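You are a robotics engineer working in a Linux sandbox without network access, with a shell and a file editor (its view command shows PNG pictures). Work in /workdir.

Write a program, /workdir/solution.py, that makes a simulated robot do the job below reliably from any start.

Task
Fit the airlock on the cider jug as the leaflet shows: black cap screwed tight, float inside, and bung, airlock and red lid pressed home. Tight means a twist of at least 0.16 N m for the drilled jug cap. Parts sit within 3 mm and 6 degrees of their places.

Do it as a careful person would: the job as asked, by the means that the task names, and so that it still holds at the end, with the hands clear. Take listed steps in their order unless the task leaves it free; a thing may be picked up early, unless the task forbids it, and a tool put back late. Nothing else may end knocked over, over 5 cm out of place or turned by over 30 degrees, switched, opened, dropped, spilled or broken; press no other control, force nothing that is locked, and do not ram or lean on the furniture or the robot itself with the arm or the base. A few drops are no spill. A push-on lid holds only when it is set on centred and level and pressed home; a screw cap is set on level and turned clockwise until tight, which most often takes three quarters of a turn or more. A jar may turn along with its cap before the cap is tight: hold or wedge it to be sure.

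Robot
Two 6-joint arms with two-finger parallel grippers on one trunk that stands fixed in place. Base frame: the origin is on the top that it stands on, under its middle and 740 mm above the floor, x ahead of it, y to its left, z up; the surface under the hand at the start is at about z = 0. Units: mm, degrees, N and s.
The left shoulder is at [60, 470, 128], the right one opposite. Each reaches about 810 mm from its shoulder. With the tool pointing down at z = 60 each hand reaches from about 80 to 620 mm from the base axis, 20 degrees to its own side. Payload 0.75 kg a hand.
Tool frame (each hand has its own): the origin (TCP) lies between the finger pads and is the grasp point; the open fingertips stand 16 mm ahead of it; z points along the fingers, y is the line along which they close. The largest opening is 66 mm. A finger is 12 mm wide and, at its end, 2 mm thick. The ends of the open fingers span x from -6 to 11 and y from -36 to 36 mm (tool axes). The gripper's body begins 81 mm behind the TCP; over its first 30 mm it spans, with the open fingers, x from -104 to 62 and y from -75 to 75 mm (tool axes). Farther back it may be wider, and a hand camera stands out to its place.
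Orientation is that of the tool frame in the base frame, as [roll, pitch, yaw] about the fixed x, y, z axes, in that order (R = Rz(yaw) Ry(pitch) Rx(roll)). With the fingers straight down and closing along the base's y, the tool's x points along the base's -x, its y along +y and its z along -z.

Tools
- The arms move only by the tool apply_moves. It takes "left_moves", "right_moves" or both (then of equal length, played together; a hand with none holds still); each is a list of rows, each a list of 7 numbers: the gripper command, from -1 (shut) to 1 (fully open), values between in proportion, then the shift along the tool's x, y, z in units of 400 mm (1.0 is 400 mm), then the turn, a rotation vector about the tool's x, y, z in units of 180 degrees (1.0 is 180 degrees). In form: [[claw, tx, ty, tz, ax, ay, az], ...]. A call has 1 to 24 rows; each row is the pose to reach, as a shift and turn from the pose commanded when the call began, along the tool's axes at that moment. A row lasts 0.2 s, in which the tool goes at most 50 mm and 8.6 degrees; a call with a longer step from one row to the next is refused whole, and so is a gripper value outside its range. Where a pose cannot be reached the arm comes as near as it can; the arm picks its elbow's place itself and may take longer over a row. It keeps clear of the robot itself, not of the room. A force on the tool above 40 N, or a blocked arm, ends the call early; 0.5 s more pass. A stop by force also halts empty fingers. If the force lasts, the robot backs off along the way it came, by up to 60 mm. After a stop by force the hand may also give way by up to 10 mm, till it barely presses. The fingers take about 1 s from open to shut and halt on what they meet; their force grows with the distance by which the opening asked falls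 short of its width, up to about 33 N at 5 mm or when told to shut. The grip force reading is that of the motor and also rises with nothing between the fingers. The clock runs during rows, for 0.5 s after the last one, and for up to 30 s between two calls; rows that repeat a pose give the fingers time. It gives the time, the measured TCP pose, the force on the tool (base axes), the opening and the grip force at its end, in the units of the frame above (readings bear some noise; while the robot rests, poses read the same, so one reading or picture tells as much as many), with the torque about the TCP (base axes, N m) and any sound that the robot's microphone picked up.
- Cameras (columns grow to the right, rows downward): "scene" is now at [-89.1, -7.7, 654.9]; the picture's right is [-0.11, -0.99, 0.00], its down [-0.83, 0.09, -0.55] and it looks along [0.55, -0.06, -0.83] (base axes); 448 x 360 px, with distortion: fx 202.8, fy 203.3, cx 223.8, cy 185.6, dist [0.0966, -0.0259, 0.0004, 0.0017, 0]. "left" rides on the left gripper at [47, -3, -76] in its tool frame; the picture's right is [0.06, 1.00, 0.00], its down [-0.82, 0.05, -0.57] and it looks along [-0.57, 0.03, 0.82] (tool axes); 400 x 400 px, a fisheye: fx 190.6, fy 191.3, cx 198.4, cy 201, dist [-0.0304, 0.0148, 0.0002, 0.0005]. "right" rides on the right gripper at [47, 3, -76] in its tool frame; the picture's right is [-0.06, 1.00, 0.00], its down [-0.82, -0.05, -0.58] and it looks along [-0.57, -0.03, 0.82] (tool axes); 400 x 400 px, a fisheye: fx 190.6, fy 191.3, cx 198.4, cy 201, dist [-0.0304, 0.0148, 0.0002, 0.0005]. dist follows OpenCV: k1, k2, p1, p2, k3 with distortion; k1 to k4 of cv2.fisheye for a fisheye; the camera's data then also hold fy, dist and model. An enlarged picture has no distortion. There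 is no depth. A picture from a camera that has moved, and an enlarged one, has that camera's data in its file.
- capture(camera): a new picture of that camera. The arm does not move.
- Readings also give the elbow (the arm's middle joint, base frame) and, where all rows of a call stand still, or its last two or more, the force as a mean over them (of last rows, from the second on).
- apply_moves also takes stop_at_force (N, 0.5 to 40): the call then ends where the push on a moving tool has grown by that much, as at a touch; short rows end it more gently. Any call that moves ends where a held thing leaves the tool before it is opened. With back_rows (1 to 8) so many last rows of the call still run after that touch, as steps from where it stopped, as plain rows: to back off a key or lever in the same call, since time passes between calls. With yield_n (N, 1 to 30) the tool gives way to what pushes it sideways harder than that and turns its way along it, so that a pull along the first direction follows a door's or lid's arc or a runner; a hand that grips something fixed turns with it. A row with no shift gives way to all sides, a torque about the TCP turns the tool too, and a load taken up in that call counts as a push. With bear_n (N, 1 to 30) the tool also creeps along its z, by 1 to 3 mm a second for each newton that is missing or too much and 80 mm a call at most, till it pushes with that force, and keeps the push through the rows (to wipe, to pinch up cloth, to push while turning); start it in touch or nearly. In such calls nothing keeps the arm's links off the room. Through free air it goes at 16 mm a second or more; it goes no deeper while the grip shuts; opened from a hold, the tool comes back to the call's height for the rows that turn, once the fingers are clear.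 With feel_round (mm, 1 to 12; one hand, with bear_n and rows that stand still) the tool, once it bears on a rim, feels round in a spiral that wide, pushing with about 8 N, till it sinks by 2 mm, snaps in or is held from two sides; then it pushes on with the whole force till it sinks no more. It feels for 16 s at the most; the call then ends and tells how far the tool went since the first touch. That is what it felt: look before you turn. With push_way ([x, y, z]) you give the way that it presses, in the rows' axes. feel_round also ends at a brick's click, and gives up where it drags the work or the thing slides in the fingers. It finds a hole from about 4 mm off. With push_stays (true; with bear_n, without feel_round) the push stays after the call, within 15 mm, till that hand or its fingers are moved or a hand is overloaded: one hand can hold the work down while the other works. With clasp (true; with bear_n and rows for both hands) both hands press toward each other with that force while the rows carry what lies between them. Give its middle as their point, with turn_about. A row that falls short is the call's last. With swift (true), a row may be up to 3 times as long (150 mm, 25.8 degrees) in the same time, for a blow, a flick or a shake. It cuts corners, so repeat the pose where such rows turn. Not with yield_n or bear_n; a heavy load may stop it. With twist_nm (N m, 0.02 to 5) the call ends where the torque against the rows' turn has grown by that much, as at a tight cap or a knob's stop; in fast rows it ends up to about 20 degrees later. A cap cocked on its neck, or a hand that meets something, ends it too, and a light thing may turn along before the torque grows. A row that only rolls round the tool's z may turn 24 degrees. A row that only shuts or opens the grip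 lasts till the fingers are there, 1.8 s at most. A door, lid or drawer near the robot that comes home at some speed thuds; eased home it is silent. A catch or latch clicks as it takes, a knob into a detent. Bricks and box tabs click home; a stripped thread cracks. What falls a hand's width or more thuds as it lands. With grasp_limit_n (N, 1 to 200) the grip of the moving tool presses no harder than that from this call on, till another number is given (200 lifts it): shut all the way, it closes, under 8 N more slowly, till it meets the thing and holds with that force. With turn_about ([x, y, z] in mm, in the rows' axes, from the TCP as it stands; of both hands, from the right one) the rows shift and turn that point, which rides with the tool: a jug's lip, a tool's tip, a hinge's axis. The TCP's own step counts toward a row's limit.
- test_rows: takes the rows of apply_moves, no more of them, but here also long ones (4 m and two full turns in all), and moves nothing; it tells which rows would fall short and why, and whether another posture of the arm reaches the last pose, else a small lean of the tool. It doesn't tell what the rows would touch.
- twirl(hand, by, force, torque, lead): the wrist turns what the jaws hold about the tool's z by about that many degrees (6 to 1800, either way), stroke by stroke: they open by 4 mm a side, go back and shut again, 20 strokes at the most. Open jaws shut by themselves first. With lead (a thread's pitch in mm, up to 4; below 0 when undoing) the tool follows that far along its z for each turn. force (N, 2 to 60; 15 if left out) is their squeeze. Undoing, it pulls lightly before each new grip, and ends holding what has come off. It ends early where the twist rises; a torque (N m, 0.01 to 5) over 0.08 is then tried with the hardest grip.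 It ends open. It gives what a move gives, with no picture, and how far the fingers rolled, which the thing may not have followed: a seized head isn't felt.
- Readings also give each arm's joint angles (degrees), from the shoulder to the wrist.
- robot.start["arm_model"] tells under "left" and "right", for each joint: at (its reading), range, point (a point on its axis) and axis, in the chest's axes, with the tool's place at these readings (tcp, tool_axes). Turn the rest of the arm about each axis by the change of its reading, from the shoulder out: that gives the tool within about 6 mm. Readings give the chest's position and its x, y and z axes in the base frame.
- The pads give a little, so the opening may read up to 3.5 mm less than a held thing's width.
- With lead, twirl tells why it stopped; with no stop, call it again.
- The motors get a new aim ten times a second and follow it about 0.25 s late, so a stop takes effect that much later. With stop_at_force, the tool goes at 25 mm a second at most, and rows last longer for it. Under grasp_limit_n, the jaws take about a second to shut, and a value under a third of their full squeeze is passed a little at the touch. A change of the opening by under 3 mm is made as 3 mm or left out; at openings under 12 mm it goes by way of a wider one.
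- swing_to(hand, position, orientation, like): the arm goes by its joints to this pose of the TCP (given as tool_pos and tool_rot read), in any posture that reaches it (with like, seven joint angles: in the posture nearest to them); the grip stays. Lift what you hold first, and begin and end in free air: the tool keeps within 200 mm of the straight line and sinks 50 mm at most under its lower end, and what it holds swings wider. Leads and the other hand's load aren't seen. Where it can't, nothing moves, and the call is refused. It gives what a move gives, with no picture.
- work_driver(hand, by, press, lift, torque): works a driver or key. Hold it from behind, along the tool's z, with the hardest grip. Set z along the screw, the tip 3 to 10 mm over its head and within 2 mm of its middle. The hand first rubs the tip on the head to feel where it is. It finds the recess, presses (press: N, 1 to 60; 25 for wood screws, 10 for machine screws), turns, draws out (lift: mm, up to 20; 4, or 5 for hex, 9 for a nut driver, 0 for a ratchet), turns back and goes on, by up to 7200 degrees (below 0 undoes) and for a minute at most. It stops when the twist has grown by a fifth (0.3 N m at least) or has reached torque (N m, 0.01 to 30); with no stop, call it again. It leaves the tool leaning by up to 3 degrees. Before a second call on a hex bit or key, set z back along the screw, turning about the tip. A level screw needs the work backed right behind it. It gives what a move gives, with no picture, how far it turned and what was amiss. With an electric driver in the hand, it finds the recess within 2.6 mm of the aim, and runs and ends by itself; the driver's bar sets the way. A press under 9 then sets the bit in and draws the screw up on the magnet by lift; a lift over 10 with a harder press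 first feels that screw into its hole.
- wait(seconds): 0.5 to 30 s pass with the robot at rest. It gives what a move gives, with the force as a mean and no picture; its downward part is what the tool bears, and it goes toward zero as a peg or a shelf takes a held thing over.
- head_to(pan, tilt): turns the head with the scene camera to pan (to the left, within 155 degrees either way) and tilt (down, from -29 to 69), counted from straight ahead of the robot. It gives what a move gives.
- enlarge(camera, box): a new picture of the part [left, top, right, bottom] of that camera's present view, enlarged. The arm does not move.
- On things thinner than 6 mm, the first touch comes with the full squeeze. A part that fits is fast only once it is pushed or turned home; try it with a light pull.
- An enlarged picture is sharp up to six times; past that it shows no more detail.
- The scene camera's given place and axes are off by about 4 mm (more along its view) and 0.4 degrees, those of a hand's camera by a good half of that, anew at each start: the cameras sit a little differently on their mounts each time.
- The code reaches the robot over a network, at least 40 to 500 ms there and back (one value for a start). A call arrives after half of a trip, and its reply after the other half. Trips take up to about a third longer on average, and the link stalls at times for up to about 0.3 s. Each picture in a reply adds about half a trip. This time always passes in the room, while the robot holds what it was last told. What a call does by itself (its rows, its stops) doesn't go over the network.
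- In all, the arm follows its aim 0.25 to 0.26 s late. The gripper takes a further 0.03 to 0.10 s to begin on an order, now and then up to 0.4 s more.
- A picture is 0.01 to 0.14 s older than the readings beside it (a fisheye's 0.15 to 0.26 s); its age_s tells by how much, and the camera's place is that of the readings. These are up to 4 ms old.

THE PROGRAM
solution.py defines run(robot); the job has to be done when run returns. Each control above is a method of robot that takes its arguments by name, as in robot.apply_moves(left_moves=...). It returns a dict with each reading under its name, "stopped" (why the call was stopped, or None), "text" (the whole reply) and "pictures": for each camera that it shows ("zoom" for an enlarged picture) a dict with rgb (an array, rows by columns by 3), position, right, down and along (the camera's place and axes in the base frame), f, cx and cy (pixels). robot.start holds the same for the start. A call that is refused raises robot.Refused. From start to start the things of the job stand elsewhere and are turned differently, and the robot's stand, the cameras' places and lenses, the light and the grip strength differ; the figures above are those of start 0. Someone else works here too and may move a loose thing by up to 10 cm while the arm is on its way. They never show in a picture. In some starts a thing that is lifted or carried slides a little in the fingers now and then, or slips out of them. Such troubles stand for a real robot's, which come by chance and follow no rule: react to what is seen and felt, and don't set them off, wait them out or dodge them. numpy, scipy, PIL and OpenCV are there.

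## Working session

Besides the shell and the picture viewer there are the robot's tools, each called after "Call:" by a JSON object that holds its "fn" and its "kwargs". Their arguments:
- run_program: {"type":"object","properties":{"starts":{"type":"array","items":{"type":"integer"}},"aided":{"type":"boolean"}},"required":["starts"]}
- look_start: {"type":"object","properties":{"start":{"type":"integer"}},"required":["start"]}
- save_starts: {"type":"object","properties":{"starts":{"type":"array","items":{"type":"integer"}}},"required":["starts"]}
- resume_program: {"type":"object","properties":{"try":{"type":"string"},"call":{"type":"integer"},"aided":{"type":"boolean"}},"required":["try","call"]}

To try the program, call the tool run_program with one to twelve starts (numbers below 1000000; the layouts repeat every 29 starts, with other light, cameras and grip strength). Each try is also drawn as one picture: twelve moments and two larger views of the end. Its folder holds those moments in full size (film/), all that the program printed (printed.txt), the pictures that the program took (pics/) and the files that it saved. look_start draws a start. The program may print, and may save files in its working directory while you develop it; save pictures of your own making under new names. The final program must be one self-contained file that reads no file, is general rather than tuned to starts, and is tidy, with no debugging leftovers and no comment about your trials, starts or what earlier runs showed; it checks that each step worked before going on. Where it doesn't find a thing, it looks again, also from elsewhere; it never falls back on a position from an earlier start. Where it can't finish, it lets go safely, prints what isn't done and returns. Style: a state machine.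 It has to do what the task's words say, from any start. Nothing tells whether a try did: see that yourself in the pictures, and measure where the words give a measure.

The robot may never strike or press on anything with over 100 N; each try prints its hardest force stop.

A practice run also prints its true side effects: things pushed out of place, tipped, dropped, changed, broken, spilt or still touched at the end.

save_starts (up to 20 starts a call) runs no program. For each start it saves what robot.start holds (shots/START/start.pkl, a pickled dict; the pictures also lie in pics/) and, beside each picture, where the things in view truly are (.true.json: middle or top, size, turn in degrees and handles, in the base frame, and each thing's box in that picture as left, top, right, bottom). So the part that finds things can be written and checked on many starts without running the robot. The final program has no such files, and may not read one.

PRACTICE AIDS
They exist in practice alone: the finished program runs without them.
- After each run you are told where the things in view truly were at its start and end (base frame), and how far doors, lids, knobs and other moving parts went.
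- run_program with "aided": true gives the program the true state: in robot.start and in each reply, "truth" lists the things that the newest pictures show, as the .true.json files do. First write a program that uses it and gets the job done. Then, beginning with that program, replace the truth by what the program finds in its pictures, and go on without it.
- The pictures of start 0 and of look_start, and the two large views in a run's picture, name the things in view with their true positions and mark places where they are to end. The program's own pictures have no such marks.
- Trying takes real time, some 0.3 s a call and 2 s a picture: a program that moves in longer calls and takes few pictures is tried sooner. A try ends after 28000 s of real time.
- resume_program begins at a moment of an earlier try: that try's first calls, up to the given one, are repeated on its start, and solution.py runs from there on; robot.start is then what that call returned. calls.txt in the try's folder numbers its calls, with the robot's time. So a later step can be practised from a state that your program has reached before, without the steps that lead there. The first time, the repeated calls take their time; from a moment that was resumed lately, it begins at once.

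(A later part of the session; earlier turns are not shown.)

View /workdir/pics/m.png

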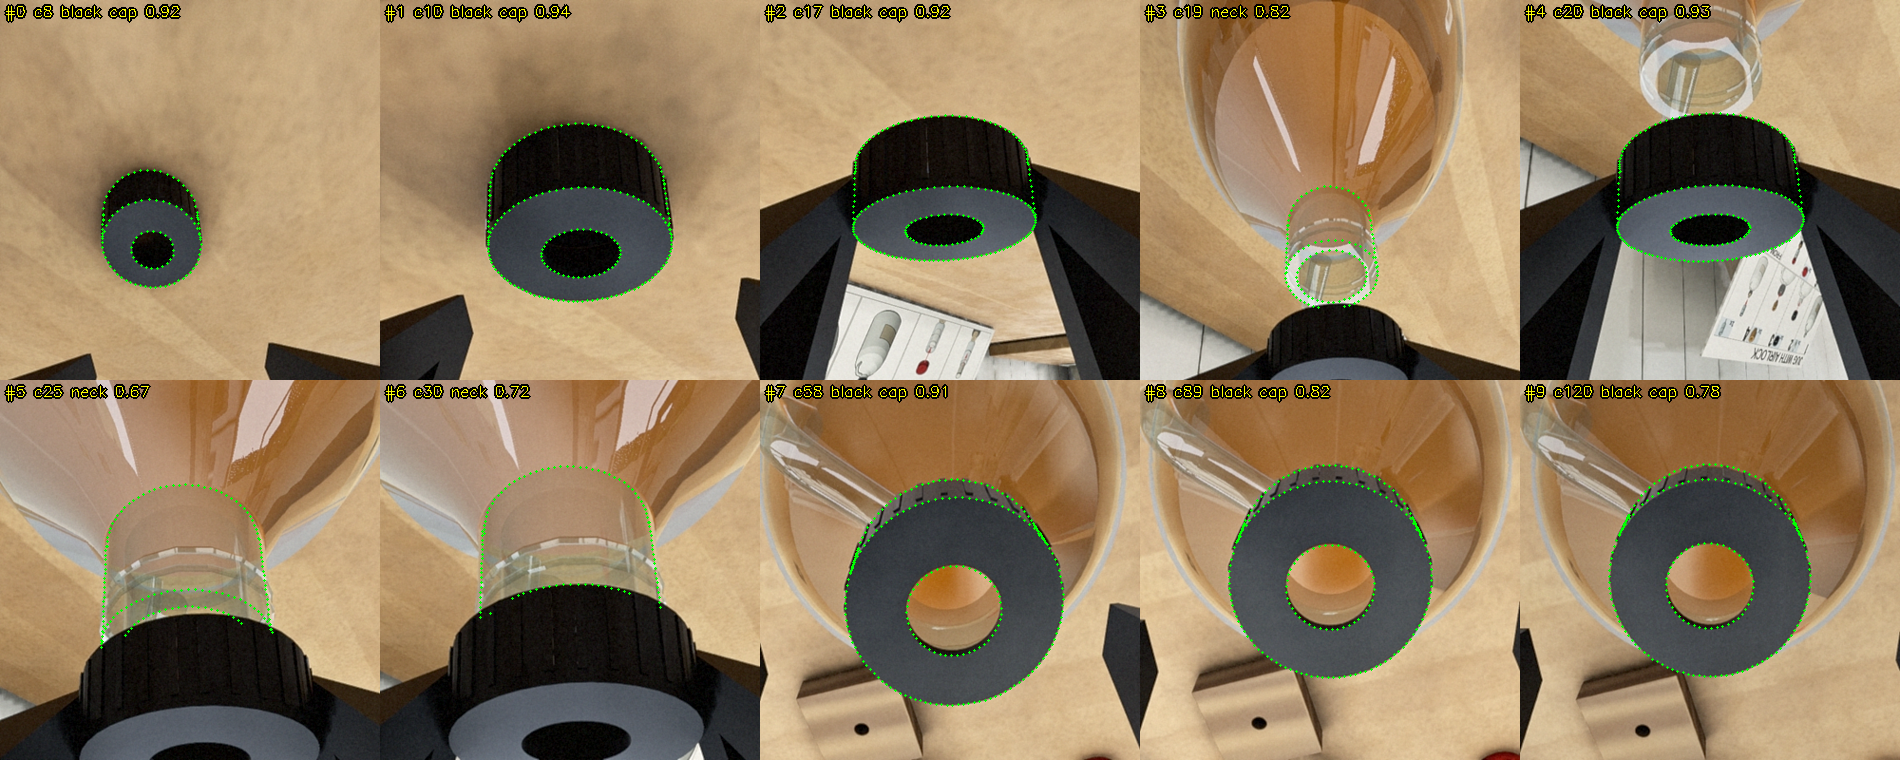

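View /workdir/runs/011_start8/film.png

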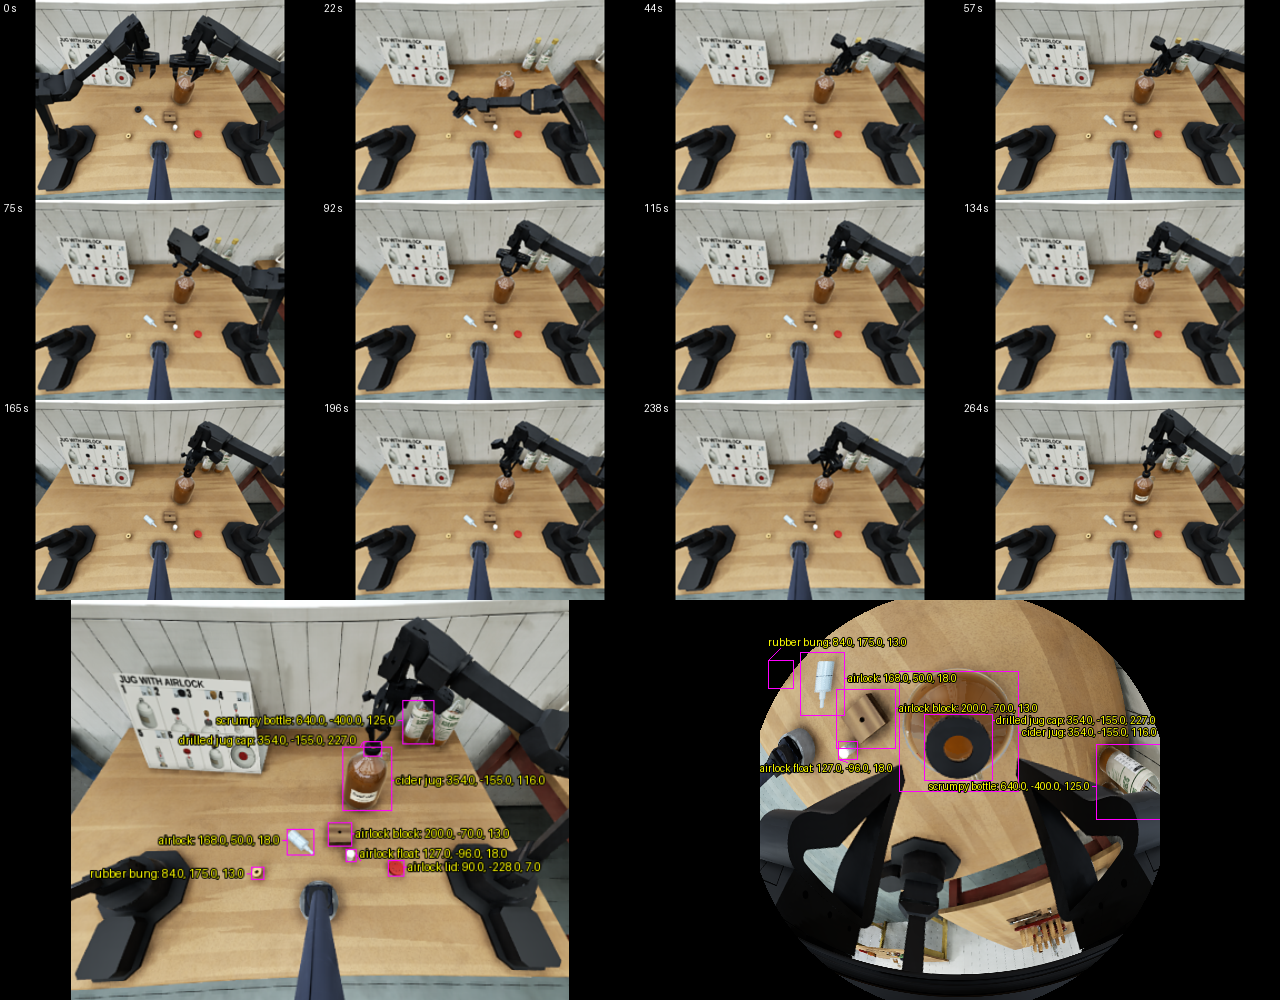

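```bash
cd /workdir; ls; cat build.sh; cat src/a_geometry.py src/b_shapes.py
```

```text
__pycache__
airlock.py
an1.py
an2.py
an3.py
an4.py
an5.py
an6.py
an7.py
an8.py
build.sh
calib.py
dev.py
dv.py
fits.py
kin.py
lm.py
mont.py
pics
pl.py
runs
shapes0.py
shots
solution.py
src
start0
summ.py
t1.py
t2.py
vis.py
#!/bin/sh
cd /workdir && cat src/[a-z]_*.py > airlock.py && python3 -m py_compile airlock.py
"""Fit an airlock on a cider jug: cap, bung, airlock, float and lid, in the leaflet's order.

Lengths are in mm, angles in degrees, forces in N. A pose is a 4 x 4 matrix. The frame of a
thing has its origin in the middle of its lower end, and its z along its axis.
"""
from dataclasses import dataclass

import cv2
import numpy as np
from scipy.spatial.transform import Rotation

UP = np.array([0., 0., 1.])
inv, norm = np.linalg.inv, np.linalg.norm


class Trouble(Exception):
    """A step did not work out; the message tells how."""


# ---------------------------------------------------------------- geometry

def unit(vectors):
    return vectors / norm(vectors, axis=-1, keepdims=True)


def turn(vector):
    return Rotation.from_rotvec(np.radians(vector)).as_matrix()


def turn_of(rotation):
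    return np.degrees(Rotation.from_matrix(rotation).as_rotvec())


def about(axis, angle):
    """Rotations about 'y' or 'z', one for each angle."""
    c, s = np.cos(np.radians(angle)), np.sin(np.radians(angle))
    o, i = np.zeros_like(c), np.ones_like(c)
    rows = [[c, o, s], [o, i, o], [-s, o, c]] if axis == 'y' else [[c, -s, o], [s, c, o], [o, o, i]]
    return np.moveaxis(np.array(rows), (0, 1), (-2, -1))


def pose(position=(0, 0, 0), rotation=np.eye(3)):
    shape = np.broadcast_shapes(np.shape(position)[:-1], np.shape(rotation)[:-2])
    result = np.zeros(shape + (4, 4))
    result[..., :3, :3], result[..., :3, 3], result[..., 3, 3] = rotation, position, 1
    return result


def spin(angle):
    return pose(rotation=about('z', angle))


def raised(poses, height):
    return pose(np.multiply.outer(height, UP)) @ poses


def put(poses, points):
    """Points, given in the frame of each pose, in the outer frame."""
    return np.atleast_2d(points) @ np.swapaxes(poses[..., :3, :3], -1, -2) + poses[..., None, :3, 3]


def nudged(start, change, pivot):
    """A pose shifted by change[:3] and tilted by change[3:5] about a point on its axis."""
    tilt = pose(pivot * UP, turn([change[3], change[4], 0])) @ pose(-pivot * UP)
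    return pose(change[:3]) @ start @ tilt


def angle_between(a, b):
    return np.degrees(np.arccos(np.clip(unit(a) @ unit(b), -1, 1)))


def grid(*axes):
    return np.stack(np.meshgrid(*axes, indexing='ij'), -1).reshape(-1, len(axes)).astype(float)


def span(reach, step):
    return step * np.arange(-(reach // step), reach // step + 1)


# ---------------------------------------------------------------- the things

class Shape:
    """A body of revolution. Its outer profile, its bore and its rings are (height, radius) pairs."""

    def __init__(self, outer, rings, bore=((0, 0),)):
        self.outer, self.rings, self.bore = np.array(outer, float), rings, np.array(bore, float)
        self.sides = [(a, b) for a, b in zip(outer, outer[1:]) if b[0] - a[0] > 2]
        self.top, self.radius = self.outer[-1, 0], self.outer[:, 1].max()
        self.middle = (self.outer[0, 0] + self.top) / 2

    def hides(self, points, eye):
        """Which points the body hides from the eye; all in its own frame."""
        depths = np.r_[np.arange(.5, 8, .75), np.arange(8, 2 * self.radius + self.top - self.outer[0, 0], 2.)]
        rays = points[:, None] + unit(eye - points)[:, None] * depths[:, None]
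        z, r = rays[..., 2], np.hypot(rays[..., 0], rays[..., 1])
        outer = np.minimum(*[np.interp(z + skin, *self.outer.T, left=0, right=0) for skin in (-.25, .25)])
        bore = np.maximum(*[np.interp(z + skin, *self.bore.T) for skin in (-.25, .25)])
        return ((r < outer - .25) & (r > bore + .25 * (bore > 0))).any(1)

    def edges(self, eye, step):
        """Points and tangents of the rings and flanks that the eye sees."""
        points, tangents = [], []
        for z, r in self.rings:
            a = np.linspace(0, 2 * np.pi, int(np.clip(2 * np.pi * r / step, 12, 140)), endpoint=False)
            points.append(np.c_[r * np.cos(a), r * np.sin(a), z + 0 * a])
            tangents.append(np.c_[-np.sin(a), np.cos(a), 0 * a])
        for (z0, r0), (z1, r1) in self.sides:
            grazing = (r0 + (r1 - r0) / (z1 - z0) * (eye[2] - z0)) / max(norm(eye[:2]), 1e-6)
            for way in (-1, 1) if abs(grazing) < 1 else ():
                a = np.arctan2(eye[1], eye[0]) + way * np.arccos(grazing)
                ends = np.array([[r * np.cos(a), r * np.sin(a), z] for z, r in ((z0, r0), (z1, r1))])
                line, tangent = dotted(*ends, step)
                points.append(line)
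                tangents.append(tangent)
        points, tangents = np.concatenate(points), np.concatenate(tangents)
        seen = ~self.hides(points, eye)
        return points[seen], tangents[seen]


class Fingers:
    """The outline of the two fingertips, in the tool frame."""
    CORNERS = np.array([(16, 16.8, -20), (8.6, 1.5, 16), (8.6, 0, 16), (-1.4, 0, 16), (-14.2, 3.6, -20)])
    middle = 0

    def __init__(self, opening):
        self.lines = [(self.CORNERS + [0, opening / 2, 0]) * [1, way, 1] for way in (-1, 1)]

    def edges(self, eye, step):
        parts = [dotted(a, b, step) for line in self.lines for a, b in zip(line, line[1:])]
        return [np.concatenate(column) for column in zip(*parts)]


def dotted(start, end, step):
    count = int(np.clip(norm(end - start) / step, 2, 50))
    along = (np.arange(count)[:, None] + .5) / count
    return start + (end - start) * along, np.tile(unit(end - start), (count, 1))


@dataclass(eq=False)
class Thing:
    name: str
    shape: Shape
    seat: float = 0      # height of its lower end over the table when it is fitted
    entry: float = 0     # how far over its seat it can first meet what lies beneath
    low: float = 0       # how far down it the fingertips reach when it stands
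    waist: float = 0     # where the pads take it when it lies
    fixing: str = ''     # the state that makes it fast


JUG = Thing('jug', Shape([(0, 61.8), (3, 63), (128, 63), (159, 57.5), (182, 42), (206.5, 16.6), (232, 16.9)],
                         [(0, 61.8), (206.5, 16.4), (232, 17.15), (232, 13)], [(205, 0), (206, 13)]))
NECK = Shape([(206.5, 16.6), (232, 16.9)], [(206.5, 16.4), (232, 17.15), (232, 13)], [(0, 13)])
CAP = Thing('black cap', Shape([(0, 21), (16, 21)], [(0, 21), (16, 21), (16, 9.15)], [(12.5, 18), (12.6, 9.15)]),
            seat=219, entry=13, low=4, waist=8, fixing='screw')
BUNG = Thing('bung', Shape([(0, 8.9), (10, 8.9), (10.01, 13.5), (26, 13.5)],
                           [(0, 8.9), (10, 13.5), (26, 13.5), (26, 6.1), (24.5, 4.5)], [(24.5, 4.5), (26, 6.1)]),
             seat=225, entry=10, low=13, waist=21, fixing='press')
AIRLOCK = Thing('airlock', Shape([(0, 4.4), (18.3, 4.4), (18.31, 6.9), (34.3, 6.9), (34.31, 18), (96, 18)],
                                 [(1, 4.4), (18.3, 6.9), (34.3, 18), (66.5, 18), (96, 18)]),
                seat=233, entry=18, low=50, waist=58, fixing='press')
FLOAT = Thing('float', Shape([(0, 12), (36, 12)], [(0, 12), (36, 12)]),
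              seat=283, entry=46, low=25, waist=30, fixing='let_in')
LID = Thing('red lid', Shape([(0, 21), (13, 21)], [(0, 21), (13, 21)]),
            seat=319, entry=10, low=2.5, waist=7, fixing='press')
PARTS = [CAP, BUNG, AIRLOCK, FLOAT, LID]
```

```bash
cd /workdir; cat src/c_vision.py
```

```text
# ---------------------------------------------------------------- seeing

def camera_of(picture):
    return pose(picture['position'], np.column_stack([picture[key] for key in ('right', 'down', 'along')]))


class View:
    """A picture, and the pose of its camera in whatever frame the work is done in."""

    def __init__(self, picture, camera, scale=1.):
        self.picture, self.camera, self.eye, self.scale = picture, camera, camera[:3, 3], scale
        self.rgb = cv2.resize(picture['rgb'], None, fx=scale, fy=scale, interpolation=cv2.INTER_AREA)
        smooth = cv2.GaussianBlur(self.rgb.astype(np.float32), (0, 0), .9)
        level = cv2.GaussianBlur(smooth.mean(2), (0, 0), 2)[..., None] + 40
        self.gradient = [cv2.Sobel(smooth, -1, *order) / 8 / level for order in ((1, 0), (0, 1))]

    def pixels(self, points):
        lens = self.picture
        x, y, z = np.moveaxis((points - self.eye) @ self.camera[:3, :3], -1, 0)
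        if lens.get('model') == 'fisheye':
            r = np.hypot(x, y) + 1e-9
            angle = np.arctan2(r, z)
            stretch = angle * np.polyval([*lens['dist'][::-1], 1], angle ** 2) / r
            x, y = x * stretch, y * stretch
        else:
            k1, k2, p1, p2, k3 = lens.get('dist', np.zeros(5))
            x, y = x / np.maximum(z, 1), y / np.maximum(z, 1)
            r2 = x * x + y * y
            stretch = np.polyval([k3, k2, k1, 1], np.minimum(r2, 2.2))
            x, y = (x * stretch + 2 * p1 * x * y + p2 * (r2 + 2 * x * x),
                    y * stretch + 2 * p2 * x * y + p1 * (r2 + 2 * y * y))
        pixels = np.stack([lens['cx'] + lens['f'] * x, lens['cy'] + lens.get('fy', lens['f']) * y], -1)
        return (pixels + .5) * self.scale - .5

    def shows(self, pixels):
        inside = ((pixels > 2) & (pixels < np.array(self.rgb.shape[1::-1]) - 3)).all(-1)
        if self.picture.get('model') == 'fisheye':
            inside &= norm(pixels - len(self.rgb) / 2, axis=-1) < .48 * len(self.rgb)
        return inside

    def pixels_per_mm(self, point):
        return self.scale * self.picture['f'] / max((point - self.eye) @ self.camera[:3, 2], .5 * norm(point - self.eye))

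    @staticmethod
    def sample(image, pixels):
        return cv2.remap(image, pixels.astype(np.float32), None, cv2.INTER_LINEAR)

    def outline(self, shape, where, others=(), spacing=4):
        """The points of a shape's edges that show, with their pixels and the edges' normals there."""
        step = spacing / self.pixels_per_mm(put(where, shape.middle * UP)[0])
        points, tangents = shape.edges(put(inv(where), self.eye)[0], step)
        pixels = self.pixels(put(where, points))
        along = unit(self.pixels(put(where, points + .1 * tangents)) - pixels + 1e-9)
        seen = self.shows(pixels)
        for other, place in others:
            seen &= ~other.hides(put(inv(place) @ where, points), put(inv(place), self.eye)[0])
        return points[seen], pixels[seen], along[seen, ::-1] * [-1, 1]

    @staticmethod
    def contrast(gx, gy, nx, ny):
        """The part of the colour gradient that runs along a normal rather than across it."""
        return np.maximum(norm(gx * nx + gy * ny, axis=-1) - norm(gy * nx - gx * ny, axis=-1), 0)

    def scan(self, shape, where, shifts, step, covers=()):
        """How well the outline meets edges at each shift of its pose; the shifts lie `step` apart."""
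        scale = min(1., 3 / step / self.pixels_per_mm(put(where, shape.middle * UP)[0]))
        coarse = View(self.picture, self.camera, scale)
        points, _, normals = coarse.outline(shape, where, covers, 2.5)
        if len(points) < 8:
            return np.zeros(len(shifts))
        maps = []
        for a in np.arange(12) * np.pi / 12:
            edge = self.contrast(*coarse.gradient, np.cos(a), np.sin(a)).astype(np.float32) ** 2
            maps.append(cv2.GaussianBlur(cv2.dilate(edge / (edge + .02 ** 2), np.ones((2, 2))), (0, 0), .8))
        way = np.round(np.arctan2(normals[:, 1], normals[:, 0]) * 12 / np.pi).astype(int) % 12
        pixels = coarse.pixels(put(where, points) + shifts[:, None])
        shown = coarse.shows(pixels)
        column, row = np.moveaxis((pixels + 1).astype(int) * shown[..., None], -1, 0)
        return (np.array(maps)[way, row, column] * shown).mean(1)

    def nearest_edges(self, pixels, normals, width):
        """How far along each normal the likeliest edge lies, and how surely it is one."""
        steps = span(np.ceil(2.5 * width + 1), .5)
        track = pixels[:, None] + normals[:, None] * steps[:, None]
        edge = self.contrast(*[self.sample(g, track) for g in self.gradient], *normals.T[..., None, None])
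        before, here, after = edge[:, :-2], edge[:, 1:-1], edge[:, 2:]
        sure = ((here > before) & (here >= after)) * here ** 2 / (here ** 2 + .015 ** 2)
        offset = steps[1:-1] + .25 * np.clip((before - after) / np.minimum(before - 2 * here + after, -1e-9), -1, 1)
        best = (sure * here ** .25 * np.exp(-.5 * (steps[1:-1] / 1.3 / width) ** 2)).argmax(1)
        return offset[np.arange(len(best)), best], sure[np.arange(len(best)), best]

    def align(self, model, spread, start=None, covers=(), widths=(6, 4, 3, 2, 1.5, 1, 1)):
        """Fit the numbers of a model, which gives (shape, pose) pairs, to the picture's edges.

        Gives the numbers and, for each shape, the share of its outline that lies on an edge.
        """
        numbers = np.zeros(len(spread)) if start is None else np.array(start, float)
        prior = np.diag(np.array(spread, float) ** -2)
        for width in widths:
            items, varied = model(numbers), [model(numbers + .01 * e) for e in np.eye(len(numbers))]
            rows = []
            for i, (shape, where) in enumerate(items):
                points, pixels, normals = self.outline(shape, where, [*covers, *items[:i], *items[i + 1:]])
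                if len(points) < 8:
                    return numbers, np.zeros(len(items))
                slopes = [((self.pixels(put(v[i][1], points)) - pixels) * normals).sum(1) / .01 for v in varied]
                rows.append((np.transpose(slopes), *self.nearest_edges(pixels, normals, width)))
            slope, offset, sure = map(np.concatenate, zip(*rows))
            change = np.zeros(len(numbers))
            for slack in (3, 2, 1, 1, 1, 1):
                weight = sure / 4 / (1 + ((offset - slope @ change) / (.7 * width * slack)) ** 2) ** 2
                change = np.linalg.solve(slope.T * weight @ slope + prior, slope.T * weight @ offset - prior @ numbers)
            numbers = numbers + change
        return numbers, np.array([np.mean(s * (np.abs(o - j @ change) < 1.5)) for j, o, s in rows])

    def locate(self, shape, guess, reach, tilt, covers=()):
        """The pose of a shape within `reach` (mm along each axis) of a guess, and the quality of the fit."""
        step = max(1.5, np.prod(reach) ** (1 / 3) / 6)
        shifts = grid(*[span(r, step) for r in reach])
        scores = self.scan(shape, guess, shifts, step, covers)
        fits = []
        for _ in range(3):
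            shift = shifts[scores.argmax()]
            scores = np.where(norm(shifts - shift, axis=1) < 2.5 * step, -1, scores)
            numbers, (quality,) = self.align(lambda x: [(shape, nudged(guess, x, shape.middle))],
                                             [*reach, tilt, tilt], [*shift, 0, 0], covers)
            fits.append((nudged(guess, numbers, shape.middle), quality))
        return max(fits, key=lambda fit: fit[1])
```

```bash
cd /workdir; cat src/d_arm.py src/e_room.py
```

```text
# ---------------------------------------------------------------- the arms

UPPER_ARM, CRANK, FOREARM, HAND = 305.9, 11.31, 300., 199.7
WIDEST = 66.
# The six joints, from the shoulder out. The limits keep clear of a straight elbow and a straight wrist.
LIMITS = np.array([[-170, -100, 30, -170, 15, -170], [170, 66, 152, 170, 122, 170]])
EASY = np.array([[-120, -80, 55, -70, 35, -110], [120, 50, 135, 70, 105, 110]])
SAG = np.array([0, .8, .6, 0, .1, 0])                  # how far a joint rests beyond its command
PLAY = np.array([.22, .55, .42, .15, .15, .15])        # half the dead band that its friction makes
STIFFNESS = np.array([4.7, 4.7, 4.7, 1.4, 1.4, 1.4])   # N m for a degree


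def forward(joints):
    """The tool pose and the elbow, seen from the shoulder."""
    pan, lift, bend, roll, pitch, twist = np.moveaxis(joints, -1, 0)
    elbow = about('z', pan) @ about('y', lift + CRANK) @ UP * UPPER_ARM
    forearm = about('z', pan) @ about('y', lift + bend)
    tool = forearm @ about('z', roll) @ about('y', pitch) @ about('z', twist)
    return pose(elbow + forearm @ UP * FOREARM + tool @ UP * HAND, tool), elbow


def inverse(tool):
    """The joints for a tool pose seen from the shoulder; out of reach, the elbow comes out straight."""
    x, y, z = np.moveaxis(tool[..., :3, 3] - tool[..., :3, 2] * HAND, -1, 0)
    bend = np.arccos(np.clip((x * x + y * y + z * z - UPPER_ARM ** 2 - FOREARM ** 2) / (2 * UPPER_ARM * FOREARM), -1, 1))
    lift = np.arctan2(np.hypot(x, y), z) - np.arctan2(FOREARM * np.sin(bend), UPPER_ARM + FOREARM * np.cos(bend))
    pan = np.arctan2(y, x)
    wrist = about('y', -np.degrees(lift + bend)) @ about('z', -np.degrees(pan)) @ tool[..., :3, :3]
    joints = [pan, lift, bend, np.arctan2(wrist[..., 1, 2], wrist[..., 0, 2]),
              np.arccos(np.clip(wrist[..., 2, 2], -1, 1)), np.arctan2(wrist[..., 2, 1], -wrist[..., 2, 0])]
    return np.degrees(np.stack(joints, -1)) + [0, -CRANK, CRANK, 0, 0, 0]


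def strain(joints):
    """Zero for an easy posture, one for each joint at its limit, endless beyond."""
    share = np.maximum((joints[..., None, :] - EASY) / (LIMITS - EASY), 0).max(-2)
    return np.where(share > 1, np.inf, share ** 2).sum(-1)


class Arm:
    """One arm: it moves by joint postures, makes up for their friction and learns where it truly is."""

    def __init__(self, robot, side):
        self.robot, self.side = robot, side
        self.shoulder = np.array([60., 470. if side == 'left' else -470., 128.])
        self.errors = np.zeros(9)      # of the six joints' readings and of the shoulder's place
        self.doubt = np.diag([1.5, 1, 1, 2.5, 2.5, 2.5, 2.5, 2.5, 2.5]) ** 2
        self.read(robot.start)
        self.given_mount = inv(self.reading) @ camera_of(robot.start['pictures'][side])
        self.mount = None              # the camera's true pose on the hand, once it is measured
        self.aim, self.aim_known, self.slack = self.joints - SAG, False, np.zeros(6)
        self.opening = WIDEST

    def read(self, reply):
        self.reply = reply
        position, angles, self.force, self.torque, self.gap = [
            np.array(reply[f'{self.side}_{key}']) for key in ('tool_pos', 'tool_rot', 'wrist_force', 'wrist_torque', 'opening')]
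        self.reading = pose(position, Rotation.from_euler('xyz', angles, degrees=True).as_matrix())

    @property
    def joints(self):
        return inverse(pose(-self.shoulder) @ self.reading)

    @property
    def tool(self):
        return self.tool_at(self.joints, self.errors)

    def tool_at(self, joints, errors):
        return pose(self.shoulder + errors[6:]) @ forward(joints + errors[:6])[0]

    def solve(self, tool):
        return inverse(pose(-self.shoulder - self.errors[6:]) @ tool) - self.errors[:6]

    def balls(self, joints, opening, load=()):
        """Centres and radii of balls that fill the arm and its load; the fingers come first."""
        fingers = [(3, way * (opening / 2 + .7 * r), z, r)
                   for z, r in ((11, 4), (0, 7), (-18, 12), (-42, 19)) for way in (-1, 1)]
        hand = np.array([*fingers, (0, -45, -85, 30), (0, 45, -85, 30), (0, 0, -110, 38), (42, 0, -95, 21),
                         (-72, 0, -105, 30), (0, 0, -155, 38), *load])
        tool, elbow = forward(joints + self.errors[:6])
        wrist = tool[..., :3, 3] - tool[..., :3, 2] * HAND
        links = np.stack([elbow + (wrist - elbow) * share for share in (0, .25, .5, .75, 1)], -2)
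        return np.concatenate([put(tool, hand[:, :3]), links], -2) + self.shoulder, np.r_[hand[:, 3], [45] * 5]

    # moving

    def play(self, postures, **options):
        """Send postures as rows. Tells whether they all ran."""
        for first in range(0, len(postures), 24):
            chunk = np.array(postures[first:first + 24])
            steps = inv(forward(self.aim)[0]) @ forward(chunk)[0]
            claw = np.full(len(chunk), 2 * self.opening / WIDEST - 1)
            rows = np.c_[claw, steps[:, :3, 3] / 400, turn_of(steps[:, :3, :3]) / 180]
            before, aimed = self.joints, self.aim
            self.read(self.robot.apply_moves(**{f'{self.side}_moves': rows.tolist()}, **options))
            if self.reply['stopped']:
                self.aim, self.aim_known = self.joints - SAG - self.giving(self.force), False
                self.slack = np.zeros(6)
                return False
            self.aim = chunk[-1]
            self.slack = np.clip(self.slack + self.aim - aimed - self.joints + before, -PLAY, PLAY)
        return True

    def follow(self, corners, step=36., **options):
        """Go through postures in rows of at most `step` mm, starting and ending gently."""
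        corners = np.array(corners)
        dense = np.concatenate([np.linspace(a, b, 40, endpoint=False) for a, b in zip(corners, corners[1:])] + [corners[-1:]])
        tools = forward(dense)[0]
        moves = inv(tools[:-1]) @ tools[1:]
        length = np.r_[0, np.cumsum(np.maximum(norm(moves[:, :3, 3], axis=1) / step, norm(turn_of(moves[:, :3, :3]), axis=1) / 7.5))]
        paces = np.ones(int(length[-1]) + 2)
        paces[[0, -1]] = .5
        marks = np.cumsum(paces) / paces.sum() * length[-1]
        return self.play(np.column_stack([np.interp(marks, length, column) for column in dense.T]), **options)

    def steer(self, goal, step=15.):
        """One short move that aims the true tool at a goal, with the joints' dead band taken up."""
        wanted = self.solve(goal) - self.joints
        if np.abs(wanted).max() > 60 or np.any((self.aim + wanted < LIMITS[0] - 8) | (self.aim + wanted > LIMITS[1] + 3.5)):
            raise Trouble('the place is out of reach')
        start = self.aim + np.where(np.abs(wanted) > .1, np.sign(wanted) * PLAY - self.slack, 0)
        if not self.follow([start, start + wanted], step):
            raise Trouble('the hand was stopped')

    def settle(self, goal, within=.8):
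        for _ in range(4):
            self.steer(goal)
            if norm((self.tool - goal)[:3, 3]) < within:
                break

    def set_opening(self, opening):
        if opening != self.opening:
            self.opening = opening
            self.play([self.aim])

    def confirm_aim(self):
        """After a stop, or at the start, the command is only roughly known: set it outright."""
        if not self.aim_known:
            tool = self.tool_at(self.aim, np.zeros(9))
            self.read(self.robot.swing_to(
                hand=self.side, position=tool[:3, 3].tolist(), like=self.reply[f'{self.side}_joint angles'],
                orientation=Rotation.from_matrix(tool[:3, :3]).as_euler('xyz', degrees=True).tolist()))
            self.aim_known, self.slack = True, np.zeros(6)

    def giving(self, force):
        """How far the soft joints give under a force on the tool."""
        tools = forward(self.joints + np.r_[np.zeros((1, 6)), .01 * np.eye(6)])[0][:, :3, 3]
        return (tools[1:] - tools[0]) / np.radians(.01) / 1000 @ force / STIFFNESS

    def push(self, force):
        """One step toward pushing straight down with a force: no sideways push, which would tip the jug."""
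        missing = force * UP - self.force
        missing = np.clip(missing - np.clip(missing, -1, 1) * [1.5, 1.5, 0], -9, 9) * [.6, .6, .9]
        aim = self.aim - self.giving(missing)
        self.play([(self.aim + aim) / 2, aim])
        self.slack = np.zeros(6)

    # seeing

    def zoom(self, box):
        picture = self.robot.enlarge(camera=self.side, box=[int(edge) for edge in box])['pictures']['zoom']
        self.reading = camera_of(picture) @ inv(self.given_mount)
        return picture

    def measure_mount(self):
        """Find how the camera sits on the hand from where it shows the fingertips."""
        picture, fingers = self.zoom([120, 120, 280, 280]), Fingers(self.gap)
        view, camera = View(picture, self.given_mount), pose(self.given_mount[:3, 3])

        def model(numbers):
            return [(fingers, camera @ pose(numbers[:3], turn(numbers[3:])) @ inv(camera))]

        shifts = grid(*[span(7, 1)] * 3)
        start = [*shifts[view.scan(fingers, pose(), shifts, 1).argmax()], 0, 0, 0]
        numbers, (quality,) = view.align(model, [2.5, 2.5, 2.5, .25, .25, .25], start)
        if quality > .5:
            self.mount = inv(model(numbers)[0][1]) @ self.given_mount

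    def look(self, items, margin):
        """A close view of (shape, pose) pairs, with `margin` mm round them."""
        mount = self.given_mount if self.mount is None else self.mount
        whole = View(self.robot.start['pictures'][self.side], self.tool @ mount)
        box = frame_round(whole, items, margin)
        return View(self.zoom(box), self.tool @ mount)

    def learn(self, seen, expected, height):
        """Refine the arm's errors from a thing seen at one pose that should be at another.

        Gives the thing's pose as it is seen with the refined errors.
        """
        joints, in_hand = self.joints, inv(self.tool) @ seen

        def miss(errors):
            off = self.tool_at(joints, errors) @ in_hand - expected
            return np.r_[off[:3, 3] + height * off[:3, 2], np.degrees(off[:3, 2])]

        residual, noise = miss(self.errors), np.diag([4., 4, 2, 1, 1, 1]) ** 2
        slope = np.column_stack([(miss(self.errors + .01 * e) - residual) / .01 for e in np.eye(9)])
        self.doubt += np.eye(9) * .1 ** 2
        spread = slope @ self.doubt @ slope.T + noise
        surprise = np.maximum(residual ** 2 / np.diag(spread) / 4, 1)
        gain = self.doubt @ slope.T @ inv(spread + np.diag(np.diag(spread) * (surprise ** 2 - 1)))
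        self.errors = self.errors - gain @ residual
        self.doubt = self.doubt - gain @ slope @ self.doubt
        return self.tool @ in_hand


def frame_round(view, items, margin):
    """The box of a whole view that holds (shape, pose) pairs with `margin` mm round them."""
    corners = []
    for shape, where in items:
        for z, r in shape.outer:
            centre = put(where, z * UP)
            reach = (r + margin) * view.pixels_per_mm(centre[0])
            corners += [view.pixels(centre)[0] - reach, view.pixels(centre)[0] + reach]
    low, high, size = np.min(corners, 0), np.max(corners, 0), np.array(view.rgb.shape[1::-1])
    half = size / 2 * np.clip(((high - low) / size).max(), 1 / 6, .7)
    middle = np.clip((low + high) / 2, half, size - half)
    return np.r_[middle - half, middle + half]


# ---------------------------------------------------------------- the room

# Upright cylinders (x, y, radius, top): the camera's post and the feet of the arms.
ROBOT = [(0, 0, 38, 800), (60, 470, 95, 30), (60, -470, 95, 30), (60, 470, 55, 170), (60, -470, 55, 170)]
UNSEEN = [(700, 0, 560, 265)]    # stands in for everything until the table has been looked at
MARGIN = 35.                     # kept from everything on the way


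def cylinders_of(thing, where):
    if thing is JUG:
        return [(*where[:2, 3], 64, 212), (*where[:2, 3], 22, 232)]
    heights = np.arange(thing.shape.top - 6, 0, -12)
    radii = np.interp(heights, *thing.shape.outer.T)
    rise = 6 * abs(where[2, 2]) + radii * np.sqrt(max(0, 1 - where[2, 2] ** 2))
    points = put(where, heights[:, None] * UP)
    return np.c_[points[:, :2], radii, points[:, 2] + rise].tolist()


def balls_of(part, held):
    heights = np.arange(6, part.shape.top, 20)
    return np.c_[put(held, heights[:, None] * UP), np.interp(heights, *part.shape.outer.T)].tolist()


def gaps(points, cylinders):
    """The distance from each point to the nearest cylinder."""
    x, y, radius, top = np.transpose(cylinders)
    aside, above = np.hypot(points[..., :1] - x, points[..., 1:2] - y) - radius, points[..., 2:] - top
    return (np.hypot(aside.clip(0), above.clip(0)) + np.maximum(aside, above).clip(None, 0)).min(-1)


def clearance(arm, joints, cylinders, opening, load=()):
    """The least distance of the arm from the cylinders and the table, which the fingers may come near."""
    centres, radii = arm.balls(joints, opening, load)
    over_table = centres[..., 2] + 18 * (np.arange(len(radii)) < 8)
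    return (np.minimum(gaps(centres, cylinders), over_table) - radii).min(-1)


def awkwardness(arm, tools, rise, cylinders, opening):
    """The cost of reaching tool poses from `rise` mm above them; endless where it can't be done."""
    low, high = arm.solve(tools), arm.solve(raised(tools, rise))
    cost = np.maximum(strain(low), strain(high)) + np.where(np.abs(high - low).max(-1) > 45, np.inf, 0)
    cost += .1 * (low[..., 3] / 90) ** 2
    able = np.isfinite(cost)
    room = np.minimum(*[clearance(arm, joints[able], cylinders, opening) for joints in (low, high)])
    cost[able] += np.where(room < 2, np.inf, (np.maximum(20 - room, 0) / 12) ** 2)
    return cost


def route(arm, goal, cylinders, load=()):
    """Postures from the arm's aim to a goal that keep the margin as well as may be."""
    random = np.random.default_rng(0)
    opening = max(arm.opening, arm.gap)
    best = np.linspace(arm.aim, goal, 4)
    for spread in (0, 40, 25, 15, 8, 4):
        paths = np.tile(best, (60 if spread else 1, 1, 1))
        paths[1:, 1:3] += random.normal(size=(len(paths) - 1, 2, 6)).cumsum(1) * [.6, .6, .8, .5, .5, .3] * spread
        paths[:, 1:3] = paths[:, 1:3].clip(*LIMITS)
        samples = np.concatenate([np.linspace(paths[:, i], paths[:, i + 1], 10, axis=1) for i in range(3)], 1)
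        room = clearance(arm, samples, cylinders, opening, load)
        tips = forward(samples)[0][..., :3, 3]
        lengths = norm(np.diff(tips, axis=1), axis=-1) + 2 * np.abs(np.diff(samples, axis=1)).max(-1)
        costs = (lengths * (1 + (np.maximum(MARGIN - room[:, 1:], 0) / 8) ** 2)).sum(1)
        best, room = paths[costs.argmin()], room[costs.argmin()]
        if not spread and room.min() > MARGIN:
            break
    if room.min() < min(room[0], room[-1], 15) - 8:
        raise Trouble('there is no clear way')
    return best
```

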